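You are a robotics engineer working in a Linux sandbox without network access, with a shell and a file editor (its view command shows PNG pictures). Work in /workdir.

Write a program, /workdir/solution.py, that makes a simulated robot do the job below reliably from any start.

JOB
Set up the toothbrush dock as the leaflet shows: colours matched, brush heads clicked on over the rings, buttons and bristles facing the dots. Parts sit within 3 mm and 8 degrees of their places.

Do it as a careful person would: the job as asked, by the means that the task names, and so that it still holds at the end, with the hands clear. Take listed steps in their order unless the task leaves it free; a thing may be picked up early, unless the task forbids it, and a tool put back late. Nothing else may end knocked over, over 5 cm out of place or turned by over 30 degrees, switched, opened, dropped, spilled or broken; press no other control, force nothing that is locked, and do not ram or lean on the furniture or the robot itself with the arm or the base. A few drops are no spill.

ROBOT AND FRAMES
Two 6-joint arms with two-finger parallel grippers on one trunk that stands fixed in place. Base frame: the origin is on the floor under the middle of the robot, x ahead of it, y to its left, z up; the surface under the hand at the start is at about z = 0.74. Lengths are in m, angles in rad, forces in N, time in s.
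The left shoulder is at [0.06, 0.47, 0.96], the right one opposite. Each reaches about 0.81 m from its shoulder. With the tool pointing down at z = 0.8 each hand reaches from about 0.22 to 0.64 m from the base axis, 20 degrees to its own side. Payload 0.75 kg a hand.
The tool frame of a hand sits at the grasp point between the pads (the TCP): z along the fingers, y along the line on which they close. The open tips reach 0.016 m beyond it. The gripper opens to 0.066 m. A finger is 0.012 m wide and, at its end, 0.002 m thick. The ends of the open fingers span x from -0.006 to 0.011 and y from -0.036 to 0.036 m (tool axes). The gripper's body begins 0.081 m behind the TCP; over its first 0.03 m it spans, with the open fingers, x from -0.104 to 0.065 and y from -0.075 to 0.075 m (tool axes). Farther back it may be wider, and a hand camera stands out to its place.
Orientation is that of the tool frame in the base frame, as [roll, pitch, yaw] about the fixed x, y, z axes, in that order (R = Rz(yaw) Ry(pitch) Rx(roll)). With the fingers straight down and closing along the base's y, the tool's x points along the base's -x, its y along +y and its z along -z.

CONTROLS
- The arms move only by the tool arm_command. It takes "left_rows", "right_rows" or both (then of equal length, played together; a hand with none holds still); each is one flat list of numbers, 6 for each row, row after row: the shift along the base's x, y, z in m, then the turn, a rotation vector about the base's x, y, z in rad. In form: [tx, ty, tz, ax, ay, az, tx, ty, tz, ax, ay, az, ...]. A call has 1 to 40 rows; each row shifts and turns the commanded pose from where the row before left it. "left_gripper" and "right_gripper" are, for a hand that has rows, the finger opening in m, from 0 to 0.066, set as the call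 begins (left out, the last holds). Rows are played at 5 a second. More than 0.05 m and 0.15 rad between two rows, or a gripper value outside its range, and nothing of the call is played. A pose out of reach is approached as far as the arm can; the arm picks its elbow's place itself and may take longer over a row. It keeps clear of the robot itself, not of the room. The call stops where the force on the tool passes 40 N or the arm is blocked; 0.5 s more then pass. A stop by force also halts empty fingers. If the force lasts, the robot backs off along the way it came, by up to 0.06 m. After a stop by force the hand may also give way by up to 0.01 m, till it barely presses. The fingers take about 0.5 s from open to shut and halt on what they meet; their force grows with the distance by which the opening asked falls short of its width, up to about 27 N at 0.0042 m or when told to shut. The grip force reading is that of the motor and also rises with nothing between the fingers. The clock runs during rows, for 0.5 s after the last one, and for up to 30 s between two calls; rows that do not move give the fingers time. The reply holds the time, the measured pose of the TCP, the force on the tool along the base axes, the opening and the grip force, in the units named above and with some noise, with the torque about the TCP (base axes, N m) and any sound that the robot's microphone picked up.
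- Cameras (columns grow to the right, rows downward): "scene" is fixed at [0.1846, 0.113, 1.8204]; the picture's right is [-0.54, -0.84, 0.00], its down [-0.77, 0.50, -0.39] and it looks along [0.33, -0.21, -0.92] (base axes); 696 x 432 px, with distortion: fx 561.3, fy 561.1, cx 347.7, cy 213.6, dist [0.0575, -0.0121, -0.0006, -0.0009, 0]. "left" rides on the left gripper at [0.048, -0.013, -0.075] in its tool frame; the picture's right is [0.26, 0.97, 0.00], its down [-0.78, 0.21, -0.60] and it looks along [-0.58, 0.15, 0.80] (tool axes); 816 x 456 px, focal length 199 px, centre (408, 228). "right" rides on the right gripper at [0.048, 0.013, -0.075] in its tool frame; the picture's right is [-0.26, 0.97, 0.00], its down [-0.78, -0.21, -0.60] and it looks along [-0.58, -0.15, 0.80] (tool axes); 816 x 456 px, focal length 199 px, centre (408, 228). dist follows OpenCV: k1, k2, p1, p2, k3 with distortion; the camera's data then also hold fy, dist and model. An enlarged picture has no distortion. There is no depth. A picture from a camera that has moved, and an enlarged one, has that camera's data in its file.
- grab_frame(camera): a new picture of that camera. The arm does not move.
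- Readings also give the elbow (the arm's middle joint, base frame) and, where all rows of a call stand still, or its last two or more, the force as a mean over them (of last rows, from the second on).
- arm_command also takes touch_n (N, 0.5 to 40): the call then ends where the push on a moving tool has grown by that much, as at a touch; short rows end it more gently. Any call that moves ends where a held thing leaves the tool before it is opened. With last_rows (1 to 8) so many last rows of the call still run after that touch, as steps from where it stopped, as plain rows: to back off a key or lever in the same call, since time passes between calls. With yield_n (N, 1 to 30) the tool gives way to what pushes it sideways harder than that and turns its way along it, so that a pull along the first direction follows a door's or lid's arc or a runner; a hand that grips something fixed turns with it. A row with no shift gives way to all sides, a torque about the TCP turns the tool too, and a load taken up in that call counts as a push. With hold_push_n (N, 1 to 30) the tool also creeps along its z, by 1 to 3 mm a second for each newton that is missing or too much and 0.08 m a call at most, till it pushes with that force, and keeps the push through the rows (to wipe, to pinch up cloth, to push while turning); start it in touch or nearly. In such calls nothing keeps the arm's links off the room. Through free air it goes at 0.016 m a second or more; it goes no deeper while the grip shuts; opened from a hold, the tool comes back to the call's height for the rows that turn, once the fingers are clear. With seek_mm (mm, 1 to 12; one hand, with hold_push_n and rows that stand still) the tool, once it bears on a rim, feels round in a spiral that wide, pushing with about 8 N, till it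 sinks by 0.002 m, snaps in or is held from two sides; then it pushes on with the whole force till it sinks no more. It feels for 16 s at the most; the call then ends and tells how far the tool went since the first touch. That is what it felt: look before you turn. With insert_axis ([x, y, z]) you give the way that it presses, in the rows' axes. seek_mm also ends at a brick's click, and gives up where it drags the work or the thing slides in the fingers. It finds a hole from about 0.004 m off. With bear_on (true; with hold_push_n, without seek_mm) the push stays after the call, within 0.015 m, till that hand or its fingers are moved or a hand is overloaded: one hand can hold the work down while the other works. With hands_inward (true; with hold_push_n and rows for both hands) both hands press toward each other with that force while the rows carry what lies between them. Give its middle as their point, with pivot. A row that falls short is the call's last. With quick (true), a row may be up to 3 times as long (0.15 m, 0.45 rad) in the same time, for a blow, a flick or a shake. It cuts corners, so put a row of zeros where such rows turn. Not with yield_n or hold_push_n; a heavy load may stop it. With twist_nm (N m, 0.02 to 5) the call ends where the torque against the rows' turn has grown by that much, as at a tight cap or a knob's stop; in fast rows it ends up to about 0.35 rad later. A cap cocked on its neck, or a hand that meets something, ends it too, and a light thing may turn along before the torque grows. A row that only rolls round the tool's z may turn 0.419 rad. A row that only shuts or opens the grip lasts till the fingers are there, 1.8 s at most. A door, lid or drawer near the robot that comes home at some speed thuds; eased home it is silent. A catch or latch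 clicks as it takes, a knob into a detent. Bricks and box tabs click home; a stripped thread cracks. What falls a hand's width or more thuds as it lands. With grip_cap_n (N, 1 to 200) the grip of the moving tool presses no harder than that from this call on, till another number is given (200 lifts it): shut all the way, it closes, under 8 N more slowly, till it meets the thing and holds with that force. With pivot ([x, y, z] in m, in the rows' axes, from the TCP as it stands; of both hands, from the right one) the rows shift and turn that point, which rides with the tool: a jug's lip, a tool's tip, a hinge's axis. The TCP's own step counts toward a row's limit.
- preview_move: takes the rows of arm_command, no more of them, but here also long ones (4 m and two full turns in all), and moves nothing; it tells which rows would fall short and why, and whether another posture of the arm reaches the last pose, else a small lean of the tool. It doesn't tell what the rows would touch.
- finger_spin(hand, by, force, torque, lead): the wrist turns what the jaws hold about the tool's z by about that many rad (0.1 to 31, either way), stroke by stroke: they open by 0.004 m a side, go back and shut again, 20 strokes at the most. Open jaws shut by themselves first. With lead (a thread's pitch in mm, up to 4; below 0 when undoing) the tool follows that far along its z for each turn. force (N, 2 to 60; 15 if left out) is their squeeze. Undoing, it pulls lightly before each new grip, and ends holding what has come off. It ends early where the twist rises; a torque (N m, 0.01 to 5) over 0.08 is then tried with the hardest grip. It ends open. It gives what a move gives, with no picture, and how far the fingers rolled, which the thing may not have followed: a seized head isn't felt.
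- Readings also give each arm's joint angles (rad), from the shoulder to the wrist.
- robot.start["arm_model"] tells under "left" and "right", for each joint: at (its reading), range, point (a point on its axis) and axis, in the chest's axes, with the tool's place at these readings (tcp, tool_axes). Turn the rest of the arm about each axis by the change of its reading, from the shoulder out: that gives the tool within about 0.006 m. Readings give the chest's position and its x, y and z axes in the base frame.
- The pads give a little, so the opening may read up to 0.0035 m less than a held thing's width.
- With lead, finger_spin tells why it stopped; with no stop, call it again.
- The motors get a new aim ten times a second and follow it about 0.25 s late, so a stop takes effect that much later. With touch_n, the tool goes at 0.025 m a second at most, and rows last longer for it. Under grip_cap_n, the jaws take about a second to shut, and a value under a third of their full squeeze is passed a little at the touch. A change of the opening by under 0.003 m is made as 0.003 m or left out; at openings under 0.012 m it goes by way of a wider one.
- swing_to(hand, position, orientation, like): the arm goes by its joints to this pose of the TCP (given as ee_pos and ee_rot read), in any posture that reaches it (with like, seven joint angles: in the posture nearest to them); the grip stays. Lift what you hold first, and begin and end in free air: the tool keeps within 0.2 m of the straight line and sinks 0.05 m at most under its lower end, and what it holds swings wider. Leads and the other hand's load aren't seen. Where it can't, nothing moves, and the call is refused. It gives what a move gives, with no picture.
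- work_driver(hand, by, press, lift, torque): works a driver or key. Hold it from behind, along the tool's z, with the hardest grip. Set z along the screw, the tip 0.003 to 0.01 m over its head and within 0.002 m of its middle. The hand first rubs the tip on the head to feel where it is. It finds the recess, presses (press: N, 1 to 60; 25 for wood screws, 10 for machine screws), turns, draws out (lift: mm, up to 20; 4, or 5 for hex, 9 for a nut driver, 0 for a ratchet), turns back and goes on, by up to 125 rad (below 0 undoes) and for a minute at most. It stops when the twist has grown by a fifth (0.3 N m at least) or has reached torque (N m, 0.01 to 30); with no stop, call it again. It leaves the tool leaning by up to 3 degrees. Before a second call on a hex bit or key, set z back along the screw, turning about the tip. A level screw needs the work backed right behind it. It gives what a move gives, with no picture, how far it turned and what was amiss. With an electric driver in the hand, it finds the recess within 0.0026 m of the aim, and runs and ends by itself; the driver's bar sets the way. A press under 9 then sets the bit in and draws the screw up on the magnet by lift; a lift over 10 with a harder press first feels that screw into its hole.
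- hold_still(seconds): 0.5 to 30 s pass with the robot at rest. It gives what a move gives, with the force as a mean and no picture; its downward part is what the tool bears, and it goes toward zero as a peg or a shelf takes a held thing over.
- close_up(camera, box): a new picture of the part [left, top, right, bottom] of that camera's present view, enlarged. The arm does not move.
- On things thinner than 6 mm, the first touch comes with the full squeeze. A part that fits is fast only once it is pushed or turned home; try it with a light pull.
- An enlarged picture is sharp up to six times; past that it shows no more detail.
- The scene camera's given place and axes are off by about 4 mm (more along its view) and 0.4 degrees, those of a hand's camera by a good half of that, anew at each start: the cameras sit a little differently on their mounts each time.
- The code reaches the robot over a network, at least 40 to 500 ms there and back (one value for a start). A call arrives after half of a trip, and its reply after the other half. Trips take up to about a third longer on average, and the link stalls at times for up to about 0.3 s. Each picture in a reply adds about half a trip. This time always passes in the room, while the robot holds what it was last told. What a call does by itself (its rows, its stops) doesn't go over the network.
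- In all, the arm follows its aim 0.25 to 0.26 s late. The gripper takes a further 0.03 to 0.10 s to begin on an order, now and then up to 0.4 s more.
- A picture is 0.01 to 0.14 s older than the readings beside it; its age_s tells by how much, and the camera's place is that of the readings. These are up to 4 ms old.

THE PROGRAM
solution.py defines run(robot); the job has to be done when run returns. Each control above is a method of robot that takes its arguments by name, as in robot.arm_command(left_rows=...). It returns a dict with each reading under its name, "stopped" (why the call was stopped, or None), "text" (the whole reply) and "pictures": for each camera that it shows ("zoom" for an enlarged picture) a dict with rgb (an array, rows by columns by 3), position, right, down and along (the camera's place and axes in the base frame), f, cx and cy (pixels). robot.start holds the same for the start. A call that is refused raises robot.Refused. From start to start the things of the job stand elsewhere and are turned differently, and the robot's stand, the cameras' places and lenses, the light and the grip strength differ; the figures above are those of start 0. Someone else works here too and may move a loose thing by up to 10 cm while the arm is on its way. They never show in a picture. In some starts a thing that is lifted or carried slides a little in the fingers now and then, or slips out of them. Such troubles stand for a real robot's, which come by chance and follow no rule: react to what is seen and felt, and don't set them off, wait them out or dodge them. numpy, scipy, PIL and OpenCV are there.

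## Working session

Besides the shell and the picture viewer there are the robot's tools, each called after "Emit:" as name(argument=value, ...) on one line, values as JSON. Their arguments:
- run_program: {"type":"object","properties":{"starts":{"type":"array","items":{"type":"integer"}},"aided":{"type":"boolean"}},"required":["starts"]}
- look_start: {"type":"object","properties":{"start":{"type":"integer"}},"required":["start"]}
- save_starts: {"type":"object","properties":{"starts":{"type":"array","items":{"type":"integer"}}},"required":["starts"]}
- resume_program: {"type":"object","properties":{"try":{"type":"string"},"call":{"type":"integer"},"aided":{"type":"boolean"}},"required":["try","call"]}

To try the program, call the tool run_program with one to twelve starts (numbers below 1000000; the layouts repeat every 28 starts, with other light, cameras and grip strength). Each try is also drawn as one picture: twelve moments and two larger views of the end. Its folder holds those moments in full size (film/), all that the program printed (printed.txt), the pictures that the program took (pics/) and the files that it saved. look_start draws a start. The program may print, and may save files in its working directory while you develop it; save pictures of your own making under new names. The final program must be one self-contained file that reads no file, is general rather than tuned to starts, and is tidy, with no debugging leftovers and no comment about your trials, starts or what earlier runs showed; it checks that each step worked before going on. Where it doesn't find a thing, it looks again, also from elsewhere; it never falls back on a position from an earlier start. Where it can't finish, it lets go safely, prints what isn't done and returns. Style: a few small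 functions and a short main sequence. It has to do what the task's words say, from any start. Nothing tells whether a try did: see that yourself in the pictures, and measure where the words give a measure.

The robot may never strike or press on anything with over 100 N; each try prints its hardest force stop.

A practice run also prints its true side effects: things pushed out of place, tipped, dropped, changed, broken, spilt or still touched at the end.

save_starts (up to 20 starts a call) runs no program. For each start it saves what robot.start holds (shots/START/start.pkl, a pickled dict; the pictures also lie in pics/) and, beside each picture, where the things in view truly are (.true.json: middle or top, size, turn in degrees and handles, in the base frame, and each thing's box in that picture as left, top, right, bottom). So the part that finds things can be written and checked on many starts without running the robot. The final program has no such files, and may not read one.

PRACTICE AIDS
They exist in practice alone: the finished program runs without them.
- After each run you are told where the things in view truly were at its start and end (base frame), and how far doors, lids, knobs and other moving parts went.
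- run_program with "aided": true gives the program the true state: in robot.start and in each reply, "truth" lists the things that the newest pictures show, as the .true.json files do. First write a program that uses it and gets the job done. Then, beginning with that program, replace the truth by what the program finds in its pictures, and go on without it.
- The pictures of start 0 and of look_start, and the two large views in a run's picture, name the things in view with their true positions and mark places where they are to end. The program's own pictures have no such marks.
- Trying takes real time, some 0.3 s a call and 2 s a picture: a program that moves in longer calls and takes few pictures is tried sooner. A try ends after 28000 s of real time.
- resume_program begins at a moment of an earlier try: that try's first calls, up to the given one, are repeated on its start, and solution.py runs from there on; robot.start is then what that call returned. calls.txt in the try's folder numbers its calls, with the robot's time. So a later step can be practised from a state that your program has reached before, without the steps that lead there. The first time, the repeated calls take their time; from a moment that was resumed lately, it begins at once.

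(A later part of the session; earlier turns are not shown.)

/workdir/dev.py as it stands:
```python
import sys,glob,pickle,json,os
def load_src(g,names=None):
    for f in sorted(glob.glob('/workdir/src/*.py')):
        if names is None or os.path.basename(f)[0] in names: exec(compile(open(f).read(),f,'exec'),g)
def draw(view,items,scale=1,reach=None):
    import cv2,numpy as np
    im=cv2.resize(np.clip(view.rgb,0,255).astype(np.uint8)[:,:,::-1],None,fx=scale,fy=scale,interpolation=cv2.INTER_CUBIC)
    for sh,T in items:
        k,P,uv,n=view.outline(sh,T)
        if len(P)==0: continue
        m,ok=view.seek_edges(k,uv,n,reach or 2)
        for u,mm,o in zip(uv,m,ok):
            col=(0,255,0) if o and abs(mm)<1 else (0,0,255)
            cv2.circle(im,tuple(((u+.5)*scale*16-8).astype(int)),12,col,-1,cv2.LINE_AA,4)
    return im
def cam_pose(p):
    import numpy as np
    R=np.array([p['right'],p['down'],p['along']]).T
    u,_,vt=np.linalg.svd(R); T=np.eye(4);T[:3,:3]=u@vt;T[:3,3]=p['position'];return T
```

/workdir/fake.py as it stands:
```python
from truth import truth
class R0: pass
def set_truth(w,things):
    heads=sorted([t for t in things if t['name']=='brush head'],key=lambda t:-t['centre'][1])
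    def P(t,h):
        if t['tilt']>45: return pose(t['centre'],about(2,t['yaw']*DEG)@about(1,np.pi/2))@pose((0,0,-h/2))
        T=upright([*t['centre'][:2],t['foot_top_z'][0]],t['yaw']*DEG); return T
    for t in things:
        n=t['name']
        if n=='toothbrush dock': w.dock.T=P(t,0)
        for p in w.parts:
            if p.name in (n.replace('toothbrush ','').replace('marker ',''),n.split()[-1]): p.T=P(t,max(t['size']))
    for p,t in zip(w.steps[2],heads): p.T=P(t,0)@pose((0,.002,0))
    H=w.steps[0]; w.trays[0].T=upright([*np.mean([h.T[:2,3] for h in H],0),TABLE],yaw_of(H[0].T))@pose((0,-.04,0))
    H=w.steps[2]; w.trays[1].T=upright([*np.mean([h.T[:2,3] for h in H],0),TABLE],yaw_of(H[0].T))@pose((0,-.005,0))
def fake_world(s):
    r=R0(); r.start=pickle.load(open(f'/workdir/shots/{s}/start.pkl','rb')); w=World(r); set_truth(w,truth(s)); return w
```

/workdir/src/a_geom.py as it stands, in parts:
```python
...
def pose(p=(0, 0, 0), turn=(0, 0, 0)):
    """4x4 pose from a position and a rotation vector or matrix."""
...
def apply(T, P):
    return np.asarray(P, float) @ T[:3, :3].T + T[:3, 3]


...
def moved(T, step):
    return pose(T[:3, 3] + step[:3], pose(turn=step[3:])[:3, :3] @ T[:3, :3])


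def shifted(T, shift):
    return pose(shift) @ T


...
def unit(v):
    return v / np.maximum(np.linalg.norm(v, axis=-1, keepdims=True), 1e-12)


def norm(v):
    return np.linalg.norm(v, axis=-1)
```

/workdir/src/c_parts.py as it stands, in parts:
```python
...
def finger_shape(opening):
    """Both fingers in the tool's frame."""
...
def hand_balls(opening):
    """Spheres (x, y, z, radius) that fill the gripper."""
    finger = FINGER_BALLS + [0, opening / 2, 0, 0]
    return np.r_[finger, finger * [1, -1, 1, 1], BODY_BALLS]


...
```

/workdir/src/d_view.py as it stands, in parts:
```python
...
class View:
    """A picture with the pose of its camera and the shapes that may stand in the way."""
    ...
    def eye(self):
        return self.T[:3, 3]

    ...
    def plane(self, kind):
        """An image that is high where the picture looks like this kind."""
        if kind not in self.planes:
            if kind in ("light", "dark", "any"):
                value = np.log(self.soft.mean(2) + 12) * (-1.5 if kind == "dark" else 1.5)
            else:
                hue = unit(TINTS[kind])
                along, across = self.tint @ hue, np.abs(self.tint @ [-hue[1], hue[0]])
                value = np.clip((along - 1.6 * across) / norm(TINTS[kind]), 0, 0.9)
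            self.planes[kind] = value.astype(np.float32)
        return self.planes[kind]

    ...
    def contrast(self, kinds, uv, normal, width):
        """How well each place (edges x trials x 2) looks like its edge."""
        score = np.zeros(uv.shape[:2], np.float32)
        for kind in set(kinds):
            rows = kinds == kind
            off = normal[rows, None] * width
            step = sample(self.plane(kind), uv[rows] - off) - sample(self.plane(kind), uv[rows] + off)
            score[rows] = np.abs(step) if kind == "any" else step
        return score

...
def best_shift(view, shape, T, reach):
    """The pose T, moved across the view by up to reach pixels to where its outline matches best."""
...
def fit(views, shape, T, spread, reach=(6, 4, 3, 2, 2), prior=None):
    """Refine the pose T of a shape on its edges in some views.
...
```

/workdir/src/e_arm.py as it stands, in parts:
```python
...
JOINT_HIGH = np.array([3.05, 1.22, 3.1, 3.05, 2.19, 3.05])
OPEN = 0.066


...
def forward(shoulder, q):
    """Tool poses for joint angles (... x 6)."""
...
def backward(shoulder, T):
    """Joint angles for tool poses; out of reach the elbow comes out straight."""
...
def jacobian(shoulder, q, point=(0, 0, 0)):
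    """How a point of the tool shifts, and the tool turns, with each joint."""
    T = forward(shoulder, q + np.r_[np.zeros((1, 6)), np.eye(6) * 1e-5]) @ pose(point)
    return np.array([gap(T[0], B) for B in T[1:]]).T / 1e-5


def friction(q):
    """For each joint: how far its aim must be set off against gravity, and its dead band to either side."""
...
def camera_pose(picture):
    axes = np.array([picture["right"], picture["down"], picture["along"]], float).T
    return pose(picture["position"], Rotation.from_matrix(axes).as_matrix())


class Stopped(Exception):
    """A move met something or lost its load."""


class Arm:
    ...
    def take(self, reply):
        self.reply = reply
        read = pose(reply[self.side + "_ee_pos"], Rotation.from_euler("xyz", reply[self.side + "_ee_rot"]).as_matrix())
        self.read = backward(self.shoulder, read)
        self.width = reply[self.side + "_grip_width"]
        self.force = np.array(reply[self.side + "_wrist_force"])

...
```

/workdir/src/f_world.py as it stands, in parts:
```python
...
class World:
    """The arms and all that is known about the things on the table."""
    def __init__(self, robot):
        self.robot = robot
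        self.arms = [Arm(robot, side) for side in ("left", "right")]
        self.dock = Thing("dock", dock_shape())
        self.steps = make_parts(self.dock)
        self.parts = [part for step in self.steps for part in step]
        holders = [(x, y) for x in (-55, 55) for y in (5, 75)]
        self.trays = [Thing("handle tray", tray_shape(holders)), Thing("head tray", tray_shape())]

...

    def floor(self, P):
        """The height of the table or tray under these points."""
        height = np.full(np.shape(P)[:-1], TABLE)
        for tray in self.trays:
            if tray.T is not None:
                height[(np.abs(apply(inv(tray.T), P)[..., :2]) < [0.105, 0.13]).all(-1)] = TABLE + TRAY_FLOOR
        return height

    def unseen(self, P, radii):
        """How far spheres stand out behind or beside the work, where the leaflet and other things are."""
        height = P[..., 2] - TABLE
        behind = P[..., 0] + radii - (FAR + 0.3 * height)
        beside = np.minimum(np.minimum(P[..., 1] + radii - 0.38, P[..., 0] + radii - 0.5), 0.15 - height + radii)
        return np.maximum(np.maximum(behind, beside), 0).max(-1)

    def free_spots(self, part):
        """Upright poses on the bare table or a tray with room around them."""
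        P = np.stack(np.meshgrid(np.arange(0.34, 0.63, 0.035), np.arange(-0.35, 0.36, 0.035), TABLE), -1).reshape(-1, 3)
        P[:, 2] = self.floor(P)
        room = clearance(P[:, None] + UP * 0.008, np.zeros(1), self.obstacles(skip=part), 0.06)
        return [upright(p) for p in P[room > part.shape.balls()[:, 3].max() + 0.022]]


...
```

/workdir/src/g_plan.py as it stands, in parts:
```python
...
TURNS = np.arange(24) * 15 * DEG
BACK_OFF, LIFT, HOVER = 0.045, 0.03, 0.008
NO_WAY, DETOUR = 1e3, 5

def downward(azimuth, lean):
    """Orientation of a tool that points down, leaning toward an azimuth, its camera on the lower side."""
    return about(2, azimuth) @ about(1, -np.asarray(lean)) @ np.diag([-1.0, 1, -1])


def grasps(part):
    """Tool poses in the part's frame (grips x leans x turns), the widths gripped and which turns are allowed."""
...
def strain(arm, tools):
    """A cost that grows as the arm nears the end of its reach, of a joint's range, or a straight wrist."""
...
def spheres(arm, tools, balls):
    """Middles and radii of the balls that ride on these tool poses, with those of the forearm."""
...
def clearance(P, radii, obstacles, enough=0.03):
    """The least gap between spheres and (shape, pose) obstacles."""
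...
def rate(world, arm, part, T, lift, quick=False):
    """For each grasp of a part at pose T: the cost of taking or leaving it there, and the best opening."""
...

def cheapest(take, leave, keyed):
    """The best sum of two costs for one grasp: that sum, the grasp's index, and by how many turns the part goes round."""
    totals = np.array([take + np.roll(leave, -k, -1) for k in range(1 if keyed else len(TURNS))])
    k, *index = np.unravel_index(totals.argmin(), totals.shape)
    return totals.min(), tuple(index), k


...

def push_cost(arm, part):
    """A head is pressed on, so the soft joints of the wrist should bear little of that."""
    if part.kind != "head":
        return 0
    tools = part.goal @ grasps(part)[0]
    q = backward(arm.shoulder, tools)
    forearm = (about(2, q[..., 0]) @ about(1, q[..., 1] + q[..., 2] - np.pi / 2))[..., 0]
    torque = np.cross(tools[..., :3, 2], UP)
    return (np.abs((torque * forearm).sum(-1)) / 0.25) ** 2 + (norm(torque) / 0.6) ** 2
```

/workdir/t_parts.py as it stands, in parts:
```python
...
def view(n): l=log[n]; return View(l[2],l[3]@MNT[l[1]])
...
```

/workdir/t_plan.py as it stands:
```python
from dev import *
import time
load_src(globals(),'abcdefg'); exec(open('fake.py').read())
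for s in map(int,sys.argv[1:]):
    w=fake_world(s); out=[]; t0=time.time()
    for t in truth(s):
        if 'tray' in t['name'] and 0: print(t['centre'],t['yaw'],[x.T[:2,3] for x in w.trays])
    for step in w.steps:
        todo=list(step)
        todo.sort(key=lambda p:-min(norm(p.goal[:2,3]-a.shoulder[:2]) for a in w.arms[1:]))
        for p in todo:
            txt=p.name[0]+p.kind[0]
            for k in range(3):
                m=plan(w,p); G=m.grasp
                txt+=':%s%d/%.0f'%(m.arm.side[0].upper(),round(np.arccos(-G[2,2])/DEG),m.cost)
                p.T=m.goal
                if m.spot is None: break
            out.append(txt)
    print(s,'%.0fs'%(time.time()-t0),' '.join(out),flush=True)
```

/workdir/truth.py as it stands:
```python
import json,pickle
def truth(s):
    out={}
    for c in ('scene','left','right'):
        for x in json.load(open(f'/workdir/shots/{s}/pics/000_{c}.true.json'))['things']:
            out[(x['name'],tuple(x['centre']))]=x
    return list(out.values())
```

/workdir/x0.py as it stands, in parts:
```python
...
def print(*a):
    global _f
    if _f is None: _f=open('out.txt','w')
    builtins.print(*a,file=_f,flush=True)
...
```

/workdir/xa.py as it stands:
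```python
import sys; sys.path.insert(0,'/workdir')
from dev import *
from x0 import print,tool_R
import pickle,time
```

```bash
cd /workdir && python3 - <<'EOF'
s=open('src/g_plan.py').read()
a=s.index('def cheapest'); b=s.index('def push_cost')
s=s[:a]+'''def joined(take, leave):
    """The summed costs of all grasps, for each turn that the part makes between the two (turn x grip x lean x turn)."""
    steps = np.arange(len(TURNS))
    return take + np.moveaxis(leave[..., (steps[:, None] + steps) % len(TURNS)], -2, 0)


class Move:
    """The cheapest of some carries by one arm, to the part's seat or to a spot on the way."""

    def __init__(self, arm, part, costs, take, leave, spot=None):
        G, widths, _ = grasps(part)
        turn, grip, lean, at = np.unravel_index(costs.argmin(), costs.shape)
        self.cost, self.arm, self.part, self.spot = costs.min(), arm, part, spot
        self.grasp, self.width, self.turn = G[grip, lean, at], widths[grip], pose(turn=UP * TURNS[turn])
        self.take_opening, self.leave_opening = take[grip, lean, at], leave[grip, lean, (at + turn) % len(TURNS)]

    @property
    def goal(self):
        return (self.part.goal if self.spot is None else self.spot) @ self.turn


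def plan(world, part):
    """The best carry to the part's seat, or else to a free spot from which the seat can be reached."""
    banned, turns = NO_WAY * ~grasps(part)[2], 1 if part.keyed else len(TURNS)
    takes, leaves = {}, {}
    for arm in world.arms:
        cost, opening = rate(world, arm, part, part.T, LIFT)
        takes[arm] = cost + banned, opening
        cost, opening = rate(world, arm, part, shifted(part.goal, UP * 4 * MM), part.depth + HOVER)
        leaves[arm] = cost + banned + push_cost(arm, part), opening

    def by_way_of(spot, quick):
        rests = {arm: rate(world, arm, part, spot, HOVER, quick) for arm in world.arms}
        onward = np.min([joined(leaves[arm][0], rests[arm][0]).min((1, 2, 3)) for arm in world.arms], 0)
        onward = DETOUR + (onward[:, None, None, None] if part.keyed else onward.min())
        return min((Move(arm, part, joined(takes[arm][0], rests[arm][0]) + onward, takes[arm][1], rests[arm][1], spot)
                    for arm in world.arms), key=lambda move: move.cost)

    moves = [Move(arm, part, joined(takes[arm][0], leaves[arm][0])[:turns], takes[arm][1], leaves[arm][1])
             for arm in world.arms]
    if min(move.cost for move in moves) > DETOUR + 3:
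        spots = sorted(world.free_spots(part), key=lambda spot: by_way_of(spot, True).cost)
        moves += [by_way_of(spot, False) for spot in spots[:15:3]]
    return min(moves, key=lambda move: move.cost)


'''+s[b:]
s=s.replace("NO_WAY, DETOUR = 1e3, 5","NO_WAY, DETOUR = 1e3, 9")
open('src/g_plan.py','w').write(s)
EOF
(OMP_NUM_THREADS=1 python3 t_plan.py $(seq 0 2 27) > o1.txt & OMP_NUM_THREADS=1 python3 t_plan.py $(seq 1 2 27) > o2.txt; wait); sort -n o1.txt o2.txt
```

```text
0 56s yh:L30/10:R30/0 bh:L30/9:R30/0 ph:L30/9:R15/0 th:L30/9:R15/0 yr:R30/2 br:R30/2 pr:R15/4 tr:R30/2 yh:R30/11:R30/2 bh:R15/9 ph:R15/4 th:R15/2 bb:R30/10:L40/1 tt:L30/12:R40/1
1 40s yh:L15/9:R30/0 bh:L15/10:R15/0 ph:L15/10:R30/0 th:L40/6 yr:R30/2 br:R30/2 pr:R15/3 tr:R30/2 yh:R15/9 bh:R15/7 ph:R15/3 th:R15/2 bb:R40/3 tt:L40/1
2 20s yh:L15/9:R30/0 bh:L30/2 ph:L30/0 th:L30/0 yr:R30/2 br:R30/2 pr:R30/3 tr:R30/2 yh:R30/7 bh:R40/7 ph:R40/6 th:R30/2 bb:R40/5 tt:L40/1
3 33s yh:L15/9:R30/0 bh:L30/9:R30/0 ph:L40/2 th:L30/1 yr:R30/3 br:R15/7 pr:R15/2 tr:R30/2 yh:R15/6 bh:R0/6 ph:R15/4 th:R15/2 bb:R30/1 tt:R40/1
4 14s th:L40/1 ph:L30/4 bh:L30/2 yh:L30/2 tr:R30/3 pr:R30/3 br:R30/2 yr:R30/2 th:R30/12:R30/2 ph:R40/11 bh:R15/4 yh:R15/2 tt:L50/5 bb:R30/0
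5 14s th:L50/5 ph:L40/7 bh:L30/2 yh:L30/0 tr:R30/2 pr:R30/2 br:R30/2 yr:R30/2 th:R30/6 ph:R15/7 bh:R15/4 yh:R15/2 tt:R50/7 bb:R30/0
6 23s th:L40/2 ph:L40/8 bh:L62/11 yh:L30/9:R30/0 tr:R40/3 pr:R30/2 br:R30/2 yr:R30/2 th:R30/12:R40/3 ph:R30/11:R30/2 bh:R15/3 yh:R15/2 tt:L40/1 bb:R30/1
7 38s yh:L15/9:L30/0 bh:L30/7 ph:L15/9:R30/0 th:L30/3 yr:R30/3 br:R30/2 pr:R30/2 tr:R30/3 yh:R30/11:R30/2 bh:R15/9 ph:R15/3 th:R15/2 bb:R30/11:L40/1 tt:L50/3
8 16s yh:L30/0 bh:L30/0 ph:L30/0 th:L15/0 yr:R50/4 br:R40/3 pr:R30/3 tr:R30/2 yh:R30/12:L30/2 bh:R50/12 ph:R40/10 th:R30/2 bb:R30/1000 tt:L40/1
9 37s yh:L15/9:R30/0 bh:L30/6 ph:L30/10:R15/0 th:L30/4 yr:R30/2 br:R30/4 pr:R15/3 tr:R15/2 yh:R30/11:R30/2 bh:R15/10 ph:R15/3 th:R15/2 bb:R62/8 tt:L40/1
10 24s th:L40/2 ph:L40/9 bh:L62/10 yh:L30/9:R30/0 tr:R40/4 pr:R30/3 br:R30/2 yr:R30/2 th:R30/13:L40/3 ph:R30/12:R30/3 bh:R20/11 yh:R15/2 tt:L40/1 bb:R30/0
11 30s yh:L15/1 bh:L15/4 ph:L15/9:R30/0 th:L30/3 yr:R15/6 br:R30/5 pr:R30/2 tr:R30/2 yh:R30/11:R15/2 bh:R0/6 ph:R15/3 th:R15/2 bb:R30/10:L30/0 tt:L50/5
12 58s yh:L30/10:R30/0 bh:L30/9:R30/0 ph:L30/9:R30/0 th:L30/9:R30/0 yr:R30/3 br:R30/2 pr:R30/2 tr:R15/3 yh:R30/12:R30/3 bh:R15/10 ph:R15/3 th:R15/2 bb:R30/17:L62/8 tt:R40/2
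13 14s th:L30/0 ph:L30/0 bh:L30/1 yh:L30/3 tr:R30/2 pr:R30/2 br:R15/7 yr:R30/2 th:R30/5 ph:R40/7 bh:R15/7 yh:R15/2 tt:L40/1 bb:R30/1
14 46s yh:L30/9:R30/0 bh:L30/5 ph:L15/9:R30/0 th:L15/10:R30/0 yr:R30/2 br:R30/2 pr:R30/2 tr:R30/2 yh:R15/6 bh:R15/6 ph:R15/3 th:R15/2 bb:R62/10 tt:L40/1
15 60s yh:L30/10:R30/0 bh:L30/9:R30/0 ph:L30/9:R30/0 th:L15/9:R30/0 yr:R30/3 br:R30/4 pr:R30/2 tr:R30/2 yh:R30/11:R30/2 bh:R15/8 ph:R15/3 th:R15/2 bb:R30/19:L62/9 tt:R50/4
16 39s th:L30/0 ph:L30/12:R30/2 bh:L30/11:R30/2 yh:L30/11:R30/2 tr:R30/2 pr:R30/4 br:R30/2 yr:R30/4 th:R30/4 ph:R40/7 bh:R50/11 yh:R30/4 tt:L40/1 bb:R30/0
17 21s th:L15/9:R30/0 ph:L40/11 bh:R50/4 yh:L30/2 tr:R30/2 pr:R30/2 br:R15/2 yr:R30/2 th:R40/10 ph:R15/7 bh:R15/4 yh:R15/2 tt:L30/1000 bb:R30/0
18 13s yh:L40/9 bh:L30/2 ph:L30/0 th:L15/0 yr:R50/7 br:R40/4 pr:R40/3 tr:R30/6 yh:R30/13:L40/3 bh:R50/11 ph:R50/10 th:R30/2 bb:R30/1002 tt:L40/1
19 37s th:L30/0 ph:L30/12:R30/3 bh:L30/11:R30/2 yh:L30/11:R30/2 tr:R40/3 pr:R30/2 br:R30/2 yr:R30/2 th:R40/9 ph:R40/9 bh:R40/9 yh:R30/3 tt:L40/1 bb:R30/0
20 52s th:L15/9:R30/0 ph:L15/11:R30/2 yh:L30/9:R30/0 bh:L15/11:R30/2 tr:R30/2 pr:R15/3 yr:R15/5 br:R30/2 th:R20/6 ph:R30/11:R30/2 yh:R15/4 bh:R30/11:R30/2 bb:R30/1 tt:R40/1
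21 25s yh:L15/9 bh:L15/0 ph:L15/10 th:L15/0 yr:L30/2 br:L40/6 pr:R50/4 tr:R40/3 yh:R30/11:L15/2 bh:R30/11:L15/2 ph:R30/12:L15/3 th:R15/12:R40/3 bb:R30/9:L30/0 tt:L15/10:R40/1
22 14s yh:L30/5 bh:L30/0 ph:L30/0 th:L15/0 yr:R30/2 br:R30/3 pr:R30/2 tr:R30/2 yh:R30/11:R30/2 bh:R40/10 ph:R15/4 th:R15/2 bb:R50/3 tt:L40/1
23 35s th:L30/0 ph:L30/1 bh:L30/9:R15/0 yh:L30/9:R15/0 tr:R15/3 pr:R30/2 br:R15/6 yr:R15/3 th:R15/6 ph:R0/7 bh:R15/4 yh:R15/2 tt:L40/1 bb:R40/28
24 53s yh:L15/9:R30/0 bh:L30/9:R30/0 ph:L30/9:R15/0 th:L30/9:R15/0 yr:R30/2 br:R30/2 pr:R30/2 tr:R30/2 yh:R15/6 bh:R15/6 ph:R15/3 th:R15/2 bb:R30/10:L30/0 tt:L30/10:R40/1
25 14s yh:L30/0 bh:L30/0 ph:L30/0 th:L15/0 yr:R30/3 br:R30/3 pr:R30/2 tr:R30/2 yh:R30/12:L30/2 bh:R40/10 ph:R40/8 th:R15/2 bb:R62/8 tt:L40/1
26 14s yh:L30/0 bh:L30/0 ph:L30/0 th:L15/0 yr:R50/7 br:R40/3 pr:R30/3 tr:R30/2 yh:R30/11:L30/2 bh:R50/10 ph:R40/8 th:R30/2 bb:R30/1000 tt:L40/1
27 14s th:L30/0 ph:L30/5 bh:L30/2 yh:L30/2 tr:R30/3 pr:R30/2 br:R30/2 yr:R15/3 th:R30/11:R30/2 ph:R15/6 bh:R15/3 yh:R15/2 tt:L40/1 bb:R30/0
```

```bash
cd /workdir && cat > t_plan2.py <<'EOF'
from dev import *
load_src(globals(),'abcdefg'); exec(open('fake.py').read())
np.set_printoptions(precision=1,suppress=True,linewidth=200)
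for s,name in ((8,'beaker'),(18,'beaker'),(26,'beaker'),(17,'timer'),(15,'beaker'),(23,'beaker')):
    w=fake_world(s)
    for st in w.steps[:3]:
        for p in st: p.T=p.goal
    p=[p for p in w.parts if p.name==name][0]
    print(s,name,p.T[:3,3]*1e3,p.goal[:3,3]*1e3)
    for arm in w.arms:
        T=shifted(p.goal,UP*.004); c,o=rate(w,arm,p,T,p.depth+HOVER); cq,o=rate(w,arm,p,T,p.depth+HOVER,True)
        print(arm.side,'take',rate(w,arm,p,p.T,LIFT)[0].min((0,2)),'leave',c.min((0,2)),'quick',cq.min((0,2)))
EOF
python3 t_plan2.py
```

```text
8 beaker [ 569. -407.  745.] [604.8  66.8 762. ]
left take [1001.5 1002.2 1000.1 1000.  1000.2 1000.7 1001.5 1002.8] leave [1001.5 1002.2 1000.1 1000.  1000.2 1000.7 1001.5 1002.8] quick [1001.5 1002.2 1000.1    1.1    0.5    1.1    2.8    4.9]
right take [1.6 2.3 0.2 0.2 0.5 1.1 2.2 3.8] leave [1001.5 1002.2 1000.1 1000.  1000.2 1000.7 1001.5 1002.8] quick [1001.5 1002.2 1000.1 1000.  1000.2 1000.7 1001.5 1002.8]
18 beaker [ 691. -326.  740.] [651.9  28.2 762. ]
left take [1001.5 1002.2 1000.1 1000.  1000.2 1000.7 1001.5 1002.8] leave [1001.5 1002.2 1000.1 1000.  1000.2 1000.7 1001.5 1002.8] quick [1001.5 1002.2 1000.1 1000.  1000.2    2.9    3.6    6.5]
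right take [   3.4 1002.2 1000.1    1.6    1.7    2.9    5.1    7.9] leave [1001.5 1002.2 1000.1 1000.  1000.2 1000.7 1001.5 1002.8] quick [1001.5 1002.2 1000.1 1000.  1000.2 1000.7 1001.5 1002.8]
26 beaker [ 636. -398.  740.] [606.4  40.5 762. ]
left take [1001.5 1002.2 1000.1 1000.  1000.2 1000.7 1001.5 1002.8] leave [1001.5 1002.2 1000.1 1000.  1000.2 1000.7 1001.5 1002.8] quick [1001.5 1002.2 1000.1 1000.     0.8    1.1    3.     5.3]
right take [1.6 3.3 0.2 0.1 0.6 1.2 2.5 4.3] leave [1001.5 1002.2 1000.1 1000.  1000.2 1000.7 1001.5 1002.8] quick [1001.5 1002.2 1000.1 1000.  1000.2 1000.7    4.6    9.8]
17 timer [412. 298. 745.] [580. -58. 762.]
left take [1.5 2.2 0.1 0.1 0.3 1.  3.8 8.9] leave [1001.5 1002.2 1000.1 1000.  1000.2 1000.9 1003.6 1008.5] quick [1001.5 1002.2 1000.1 1000.  1000.2    3.2    5.3   11.4]
right take [1001.5 1002.2 1000.1 1000.  1000.2 1000.9 1003.6 1008.5] leave [1001.5 1002.2 1000.1 1000.  1000.2 1000.9 1003.6 1008.5] quick [1001.5 1002.2 1000.1    0.3    0.3    1.3    4.5   10. ]
15 beaker [ 685. -296.  740.] [621.2 -18.5 762. ]
left take [1001.5 1002.2 1000.1 1000.  1000.2 1000.7 1001.5 1002.8] leave [1001.5 1002.2 1000.1 1000.  1000.2 1000.7    5.8    9.8] quick [1001.5 1002.2 1000.1 1000.  1000.2 1000.7    4.5    9.3]
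right take [   3.  1002.2 1000.1    0.7    0.8    1.8    4.2    6.8] leave [1001.5 1002.2 1000.1 1000.  1000.2 1000.7 1001.5 1002.8] quick [1001.5 1002.2 1000.1 1000.     4.2    1.5    3.4    5.8]
23 beaker [ 739. -386.  740.] [ 458.1 -224.3  762. ]
left take [1001.5 1002.2 1000.1 1000.  1000.2 1000.7 1001.5 1002.8] leave [1001.5 1002.2 1000.1 1000.  1000.2 1000.7 1001.5 1002.8] quick [1001.5 1002.2 1000.1 1000.  1000.2 1000.7 1001.5 1002.8]
right take [1001.5 1002.2 1000.1   28.9   27.4   28.2   30.4   34.6] leave [1.6 2.6 0.2 0.2 0.5 1.  2.  3.5] quick [1.5 2.2 0.1 0.1 0.4 0.9 1.9 3.4]
```

```bash
cd /workdir && python3 - <<'EOF'
s=open('src/e_arm.py').read()
a=s.index('class Stopped(')
s=s[:a]+'''class Retry(Exception):
    """A step did not work out; look again and plan anew."""


class Arm:
    """One arm, driven by its joints' true angles: the readings plus the offsets that the camera has shown."""

    def __init__(self, robot, side):
        self.robot, self.side = robot, side
        start = robot.start
        self.shoulder = np.add(start["chest position"], np.array(start["arm_model"][side]["point"][1]) @ start["chest axes"])
        self.offset, self.slack = np.zeros(6), np.zeros(6)
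        self.load, self.hold = None, None
        self.take(start)
        self.aim = self.aim_for(self.read, self.slack)
        self.mount = inv(self.tool) @ camera_pose(start["pictures"][side])
        self.lens = start["pictures"][side]

    def take(self, reply):
        read = pose(reply[self.side + "_ee_pos"], Rotation.from_euler("xyz", reply[self.side + "_ee_rot"]).as_matrix())
        self.read, self.width = backward(self.shoulder, read), reply[self.side + "_grip_width"]
        self.reply = reply

    @property
    def q(self):
        return self.read + self.offset

    @property
    def tool(self):
        return forward(self.shoulder, self.q)

    def joints(self, T):
        return backward(self.shoulder, T)

    def aim_for(self, read, slack):
        return forward(self.shoulder, read + friction(read)[0] + slack)

    def send(self, aims, opening=None, **options):
        """Plays the rows that lead from the present aim through these."""
        rows = []
        for aim in aims:
            step = gap(self.aim, aim)
            n = int(max(norm(step[:3]) / 0.049, norm(step[3:]) / 0.148)) + 1
            rows, self.aim = rows + [step / n] * n, aim
        if opening is not None:
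            options[self.side + "_gripper"] = float(np.clip(opening, 0, OPEN))
        for i in range(0, len(rows), 40):
            self.take(self.robot.arm_command(**{self.side + "_rows": np.ravel(rows[i:i + 40]).tolist()}, **options))
            if self.reply["stopped"]:
                self.aim = forward(self.shoulder, self.read)
                raise Retry(self.reply["stopped"])

    def grip(self, opening, squeeze=200):
        self.send([self.aim], opening, grip_cap_n=squeeze)

    def follow(self, path, opening=None, extra=0, touching=False):
        """Moves through a list of joint angles, one a row, with the aims set ahead by the joints' friction.

        What is then still missing is put down to friction, unless the tool may be touching something."""
        begin, read, slack, aims = self.read, self.read, self.slack, []
        for q in path:
            step = q - self.offset - read
            slack = np.where(np.abs(step) > 4e-4, np.sign(step) * friction(read + step)[1], slack)
            if not aims and len(path) > 1 and not touching:
                aims.append(self.aim_for(read, slack))
            read = read + step
            aims.append(self.aim_for(read, slack + extra))
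        self.send(aims, opening)
        band = friction(self.read)[1]
        went = (np.abs(self.read - begin) > 4e-3) & (np.abs(slack) > 0.99 * friction(read)[1]) & (slack * (self.read - begin) > 0)
        self.slack = np.where(went, np.sign(slack) * band, np.clip(slack + read - self.read, -band, band))
        if not touching:
            self.aim = self.aim_for(self.read, self.slack)

    def line(self, start, goal, step):
        """Joint angles along a straight line of the tool."""
        way = gap(start, goal)
        n = int(max(norm(way[:3]) / step, norm(way[3:]) / (5 * step))) + 1
        return self.joints(np.array([moved(start, way * (k + 1) / n) for k in range(n)]))

    def glide(self, goal, step=0.012, **options):
        self.follow(self.line(self.tool, goal, step), **options)

    def yielding(self, point, force):
        """How far the soft joints give way to a force that the tool puts on this point."""
        return jacobian(self.shoulder, self.q, apply(inv(self.tool), point))[:3].T @ force / STIFFNESS
'''
s=s.replace("OPEN = 0.066\n","STIFFNESS = np.array([43, 265, 227, 10.4, 37.1, 10.4])\nOPEN = 0.066\n")
open('src/e_arm.py','w').write(s)

s=open('src/d_view.py').read()
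s=s.replace('''            if kind in ("light", "dark", "any"):
                value = np.log(self.soft.mean(2) + 12) * (-1.5 if kind == "dark" else 1.5)
''','''            if kind == "any":
                value = np.log(self.soft + 12)
            elif kind in ("light", "dark"):
                value = np.log(self.soft.mean(2) + 12) * (-1.5 if kind == "dark" else 1.5)
''').replace('''np.abs(step) if kind == "any" else step''','''norm(step) if kind == "any" else step''')
open('src/d_view.py','w').write(s)

s=open('src/f_world.py').read()
s=s.replace('''    def floor(self, P):''','''    def look(self, arm, around=None):
        """A view from an arm's camera: all of it, or enlarged so that it just holds these points."""
        size, zoom = np.array(arm.lens["rgb"].shape[1::-1]), 1
        if around is not None:
            q = apply(inv(arm.tool @ arm.mount), around)
            uv = np.clip(q[:, :2] / np.maximum(q[:, 2:], 0.01) * arm.lens["f"] + size / 2, 0, size)
            zoom = min(6, (size / (np.ptp(uv, axis=0) + 24)).min())
        if zoom < 1.2:
            reply = self.robot.grab_frame(camera=arm.side)
        else:
            half = size / zoom / 2
            middle = np.clip((uv.min(0) + uv.max(0)) / 2, half, size - half)
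            reply = self.robot.close_up(camera=arm.side, box=[int(x) for x in (*(middle - half), *(middle + half))])
        arm.take(reply)
        if arm.load:
            arm.load.T = arm.tool @ arm.hold
        picture = reply["pictures"]["zoom" if zoom >= 1.2 else arm.side]
        return View(picture, arm.tool @ arm.mount, self.white[arm.side],
                    self.obstacles() + [(finger_shape(arm.width), arm.tool)])

    def floor(self, P):''')
s=s.replace('''        holders = [''','''        self.white = {camera: np.ones(3) for camera in ("left", "right", "scene")}
        holders = [''')
open('src/f_world.py','w').write(s)
EOF
cat > src/h_move.py <<'EOF'


# ---------------------------------------------------------------- moving and measuring

def travel(world, arm, goal, opening=None):
    """Takes the hand and its load to a pose: up and back as far as needed, across, and down again."""
    balls = hand_balls(max(arm.width, opening or 0))
    if arm.load:
        load = arm.load.shape.balls()
        balls = np.r_[balls, np.c_[apply(arm.hold, load[:, :3]), load[:, 3]]]
    obstacles = world.obstacles(skip=arm.load)

    def room(path):
        P, radii = spheres(arm, forward(arm.shoulder, path), balls)
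        above = (P[..., 2] - radii).min(-1) - TABLE
        return np.min([clearance(P, radii, obstacles), above, 0.03 - world.unseen(P, radii)], 0)

    def ways_out(T):
        home, least, found = unit((arm.shoulder - T[:3, 3]) * [1, 1, 0]), room(arm.joints(T)), []
        for up in (0, 0.03, 0.06, 0.1, 0.14, 0.19):
            for back in (0 * UP, -0.05 * T[:3, 2], 0.05 * home, 0.11 * home):
                via = shifted(T, UP * up + back)
                path = np.r_[[arm.joints(T)], arm.line(T, via, 0.015)]
                gaps = room(path)
                if strain(arm, via) < NO_WAY or norm(UP * up + back) == 0:
                    found.append((norm(UP * up + back) + 50 * max(min(least, 0.012) - 0.001 - gaps.min(), 0), path, gaps[-1]))
        return found

    pairs = [(a[0] + b[0], a, b) for b in ways_out(goal) for a in ways_out.__call__(arm.tool)[:0]]
EOF
cat > src/h_move.py <<'EOF'


# ---------------------------------------------------------------- moving

def travel(world, arm, goal, opening=None):
    """Takes the hand and its load to a pose: up and back as far as needed, across, and down again."""
    balls = hand_balls(max(arm.width, opening or 0))
    if arm.load:
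        load = arm.load.shape.balls()
        balls = np.r_[balls, np.c_[apply(arm.hold, load[:, :3]), load[:, 3]]]
    obstacles = world.obstacles(skip=arm.load)

    def room(path):
        P, radii = spheres(arm, forward(arm.shoulder, path), balls)
        above = (P[..., 2] - radii).min(-1) - TABLE
        return np.min([clearance(P, radii, obstacles), above, 0.03 - world.unseen(P, radii)], 0)

    def ways_out(T):
        """Straight ways from T to places with more room, each with its cost."""
        home = unit((arm.shoulder - T[:3, 3]) * [1, 1, 0])
        for up in (0, 0.03, 0.06, 0.1, 0.14, 0.19):
            for back in (0 * UP, -0.05 * T[:3, 2], 0.05 * home, 0.11 * home):
                shift = UP * up + back
                if not shift.any() or strain(arm, shifted(T, shift)) < NO_WAY:
                    path = np.r_[[arm.joints(T)], arm.line(T, shifted(T, shift), 0.016)]
                    gaps = room(path)
                    yield norm(shift) + 60 * max(min(gaps[0], 0.012) - MM - gaps.min(), 0), path, gaps[-1]

    outs, ins = list(ways_out(arm.tool)), list(ways_out(goal))
    pairs = [(a[0] + b[0] + 20 * max(0.025 - min(a[2], b[2]), 0), a, b) for a in outs for b in ins]
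    best, route = np.inf, None
    for bound, a, b in sorted(pairs, key=lambda pair: pair[0]):
        if bound >= best:
            break
        rows = int(np.abs((b[1][-1] - a[1][-1]) / JOINT_STEP).max()) + 2
        across = np.linspace(a[1][-1], b[1][-1], 2 * rows + 1)
        cost = a[0] + b[0] + 20 * max(0.025 - room(across).min(), 0)
        if cost < best:
            best, route = cost, np.r_[a[1][1:], across[2::2], b[1][-2::-1]]
    arm.follow(route, opening)


def steer(arm, point, target, **options):
    """Shifts the tool so that a point of it comes to the target's height, and most of the way to it sideways."""
    miss = target - apply(arm.tool, point)
    arm.glide(shifted(arm.tool, miss * [0.7, 0.7, 1]), 0.005, **options)


def track(view, thing, reach=8 * MM, spread=(4 * MM,) * 3 + (0.02, 0.02, 0.1)):
    """Finds a thing again near its known pose. Returns the new pose and the share of its edges found."""
    T, shape = thing.T, thing.shape
    middle = apply(T, shape.balls()[:, :3].mean(0))
    pixels = reach * view.f[0] / norm(middle - view.eye)
    start = best_shift(view, shape, T, max(pixels, 4))[0]
    tries = [fit([view], shape, first, spread, (12, 8, 5, 3, 2), T) for first in (start, T)]
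    return max(tries, key=lambda found: found[1])


def extent(thing, low=-1, high=1):
    """Points round the piece of a thing between two heights."""
    balls = thing.shape.balls()
    balls = balls[(balls[:, 2] > low) & (balls[:, 2] < high)]
    return np.concatenate([apply(thing.T, balls[:, :3]) + d * balls[:, 3:] for d in np.r_[np.eye(3), -np.eye(3)]])
EOF
sed -i 's/^OPEN = 0.066/JOINT_STEP = np.array([0.06, 0.06, 0.07, 0.11, 0.11, 0.13])\nOPEN = 0.066/' src/e_arm.py
cat > xb.py <<'EOF'
# experiment helpers
OFF27={'right':np.array([2.9,12.4,-12.4,-23.1,23.3,-20.5])*1e-3,'left':np.array([-11.2,6.4,-7.3,42.6,8.9,75.4])*1e-3}
exec(open('/workdir/fake.py').read())
np.set_printoptions(precision=1,suppress=True,linewidth=170)
N=[0]
_track=track
def track(view,thing,*a,**k):
    T,share=_track(view,thing,*a,**k); N[0]+=1
    cv2.imwrite('t%03d.jpg'%N[0],draw(view,[(thing.shape,T)]))
    print('  t%03d'%N[0],thing.name,'share %.2f'%share,gap(thing.T,T)*1e3,'zoom %.1f'%(view.f[0]/199.3))
    return T,share
def sound(arm): return [l for l in arm.reply['text'].split('\n') if not l.startswith(('left','right','time','chest'))]
def tr(robot,name,cam='scene'):
    return [(t['name'],t['centre'],t['yaw'],t['tilt']) for t in robot.grab_frame(camera=cam).get('truth',[]) if name in t['name']]
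def calibrate_mount(w,arm):
    v=w.look(arm,apply(arm.tool,[(5e-3,y,z) for y in(-.045,.045) for z in (.016,-.02)])); v.blockers=[]
    sh=finger_shape(arm.width); sh.solids=[]; T,_=best_shift(v,sh,arm.tool,20); T=shifted(arm.tool,apply(T,UP*.01)-apply(arm.tool,UP*.01))
    T,share=fit([v],sh,T,(.002,)*3+(1e-4,)*3,(10,6,4,3,2),arm.tool)
    print('mount',share,(inv(T)@arm.tool)[:3,3]*1e3); arm.mount=inv(T)@v.T
def world27(robot):
    w=World(robot); set_truth(w,truth(27))
    for a in w.arms: a.offset=OFF27[a.side].copy()
    return w
EOF
cat > xc.py <<'EOF'
def park(w,arm):
    travel(w,arm,pose((0.32,arm.shoulder[1],1.05),downward(0,30*DEG)))
def pick(w,m):
    arm,part=m.arm,m.part
    travel(w,arm,part.T@m.grasp@pose(-UP*BACK_OFF),m.take_opening)
    for back in (0.018,0):
        part.T,share=track(w.look(arm,extent(part)),part)
        arm.glide(part.T@m.grasp@pose(-UP*back),0.008)
    for k in range(3):
        if k==0: part.T,share=track(w.look(arm,extent(part)),part,3*MM)
        e=gap(arm.tool,part.T@m.grasp); print('pick err',e*1e3)
        if norm(e[:3])<1.2*MM: break
        arm.glide(shifted(arm.tool,e[:3]*.8),0.005)
    arm.grip(0,part.squeeze); print('width',arm.width,sound(arm))
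    arm.load,arm.hold=part,inv(arm.tool)@part.T
    arm.glide(shifted(arm.tool,UP*LIFT),0.006); print('lifted',arm.width,arm.reply[arm.side+'_wrist_force'],sound(arm))
    inhand(w,arm,w.look(arm,extent_held(arm)))
    print('hold vs plan',gap(inv(m.grasp),arm.hold)*1e3)
def extent_held(arm):
    arm.load.T=arm.tool@arm.hold; return extent(arm.load)
def inhand(w,arm,v):
    T,share=track(v,arm.load,4*MM,(3*MM,)*3+(.05,)*3); arm.load.T=T; arm.hold=inv(arm.tool)@T
def hover(w,m,gapz=0.02):
    arm,part=m.arm,m.part
    travel(w,arm,shifted(m.goal,UP*(part.depth+gapz))@inv(arm.hold))
def measure(w,m):
    arm,part=m.arm,m.part; base=part.base
    pts=np.r_[extent_held(arm),apply(m.goal,np.r_[np.eye(3),-np.eye(3)]*(0.05 if base is w.dock else 0.025))]
    v=w.look(arm,pts); inhand(w,arm,v); base.T,_=track(v,base,6*MM)
def foot_err(m): return gap(m.goal,m.arm.tool@m.arm.hold)*1e3
def insert(w,m,off=(0,0,0),over=0.003):
    arm,part=m.arm,m.part; foot=lambda:arm.hold[:3,3]
    measure(w,m); arm.glide(shifted(m.goal,UP*(part.depth+0.012)+off)@inv(arm.hold),0.006); print('err',foot_err(m))
    steer(arm,foot(),m.goal[:3,3]+off+UP*(part.depth+0.007)); print('err',foot_err(m))
    measure(w,m); print('err',foot_err(m))
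    for h in np.r_[part.depth+np.array([.004,.001,-.003]),np.arange(part.depth-.008,-over,-.005),-over]:
        steer(arm,foot(),m.goal[:3,3]+off+UP*h,touching=h<part.depth); print('h %.0f err'%(h*1e3),foot_err(m),arm.reply[arm.side+'_wrist_force'],sound(arm))
        if foot_err(m)[2]>h*1e3+7: break
def release(w,m):
    arm,part=m.arm,m.part
    measure(w,m); print('before release',foot_err(m))
    arm.grip(m.leave_opening); arm.load=None; print(sound(arm))
    arm.glide(arm.tool@pose(-UP*BACK_OFF),0.008); part.T=m.goal
    part.T,_=track(w.look(arm,extent(part)),part); print('after',gap(m.goal,part.T)*1e3,tr(w.robot,part.kind,arm.side))
EOF
cat > solution.py <<'EOF'
exec(open('/workdir/xa.py').read()); load_src(globals(),'abcdefgh'); exec(open('/workdir/xb.py').read()); exec(open('/workdir/xc.py').read())
def run(robot):
    w=world27(robot); L,R=w.arms
    for a in w.arms: calibrate_mount(w,a)
    park(w,R)
    for p,off in ((w.steps[0][3],0),(w.steps[0][2],0.002)):
        m=plan(w,p); print(p.name,m.arm.side,m.cost,m.spot,m.width,m.take_opening,m.leave_opening,m.grasp[:3,3]*1e3)
        pick(w,m); hover(w,m); insert(w,m,np.array([off,0,0])); release(w,m)
    park(w,L)
    p=w.steps[1][3]
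    m=plan(w,p); print(p.name,m.arm.side,m.cost,m.spot,m.width,m.take_opening,m.leave_opening,m.grasp[:3,3]*1e3)
    pick(w,m); hover(w,m); insert(w,m,np.zeros(3),0.002); release(w,m)
EOF
```

```text
(no output)
```

Emit:
run_program(starts=[27], aided=true)

```text
start 27: the program crashed; ended at 0 s after 1 calls; force stops 0; side effects: none; picture: runs/017_start27/film.png
truly, at the start (base frame, m): toothbrush dock middle [0.424, -0.041, 0.761], turned -137.0 degrees; teal toothbrush handle middle [0.429, 0.311, 0.82], turned -78.0 degrees; teal marker ring middle [0.556, -0.453, 0.749], turned -153.0 degrees; pink toothbrush handle middle [0.52, 0.217, 0.82], turned -78.0 degrees; pink marker ring middle [0.416, -0.5, 0.744], turned 35.0 degrees; blue toothbrush handle middle [0.451, 0.203, 0.82], turned -78.0 degrees; blue marker ring middle [0.48, -0.237, 0.744], turned 98.0 degrees; yellow toothbrush handle middle [0.498, 0.325, 0.82], turned -78.0 degrees; yellow marker ring middle [0.434, -0.336, 0.749], turned 130.0 degrees; rinse beaker middle [0.634, -0.192, 0.781], turned 41.0 degrees; sand timer middle [0.427, 0.254, 0.785], turned 30.0 degrees; brush head middle [0.468, -0.299, 0.785], turned -90.0 degrees; brush head middle [0.468, -0.343, 0.785], turned -90.0 degrees; brush head middle [0.468, -0.387, 0.785], turned -90.0 degrees; brush head middle [0.468, -0.431, 0.785], turned -90.0 degrees; brush head tray middle [0.465, -0.365, 0.749], turned -90.0 degrees
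truly, at the end (base frame, m): toothbrush dock middle [0.424, -0.041, 0.761], turned -137.0 degrees; teal toothbrush handle middle [0.429, 0.311, 0.82], turned -78.0 degrees; teal marker ring middle [0.556, -0.453, 0.749], turned -153.0 degrees; pink toothbrush handle middle [0.52, 0.217, 0.82], turned -78.0 degrees; pink marker ring middle [0.416, -0.5, 0.744], turned 35.0 degrees; blue toothbrush handle middle [0.451, 0.203, 0.82], turned -78.0 degrees; blue marker ring middle [0.48, -0.237, 0.744], turned 98.0 degrees; yellow toothbrush handle middle [0.498, 0.325, 0.82], turned -78.0 degrees; yellow marker ring middle [0.434, -0.336, 0.749], turned 130.0 degrees; rinse beaker middle [0.634, -0.192, 0.781], turned 41.0 degrees; sand timer middle [0.427, 0.254, 0.785], turned 30.0 degrees; brush head middle [0.468, -0.299, 0.785], turned -90.0 degrees; brush head middle [0.468, -0.343, 0.785], turned -90.0 degrees; brush head middle [0.468, -0.387, 0.785], turned -90.0 degrees; brush head middle [0.468, -0.431, 0.785], turned -90.0 degrees; brush head tray middle [0.465, -0.365, 0.749], turned -90.0 degrees
Traceback (most recent call last):
  File "solution.py", line 4, in run
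    for a in w.arms: calibrate_mount(w,a)
                     ~~~~~~~~~~~~~~~^^^^^
  File "<string>", line 16, in calibrate_mount
  File "/workdir/src/f_world.py", line 38, in look
    arm.take(reply)
    ~~~~~~~~^^^^^^^
  File "/workdir/src/e_arm.py", line 89, in take
    read = pose(reply[self.side + "_ee_pos"], Rotation.from_euler("xyz", reply[self.side + "_ee_rot"]).as_matrix())
                ~~~~~^^^^^^^^^^^^^^^^^^^^^^^
KeyError: 'left_ee_pos'
```

```bash
cd /workdir && cat runs/017_start27/out.txt
```

```text
cat: runs/017_start27/out.txt: No such file or directory
```

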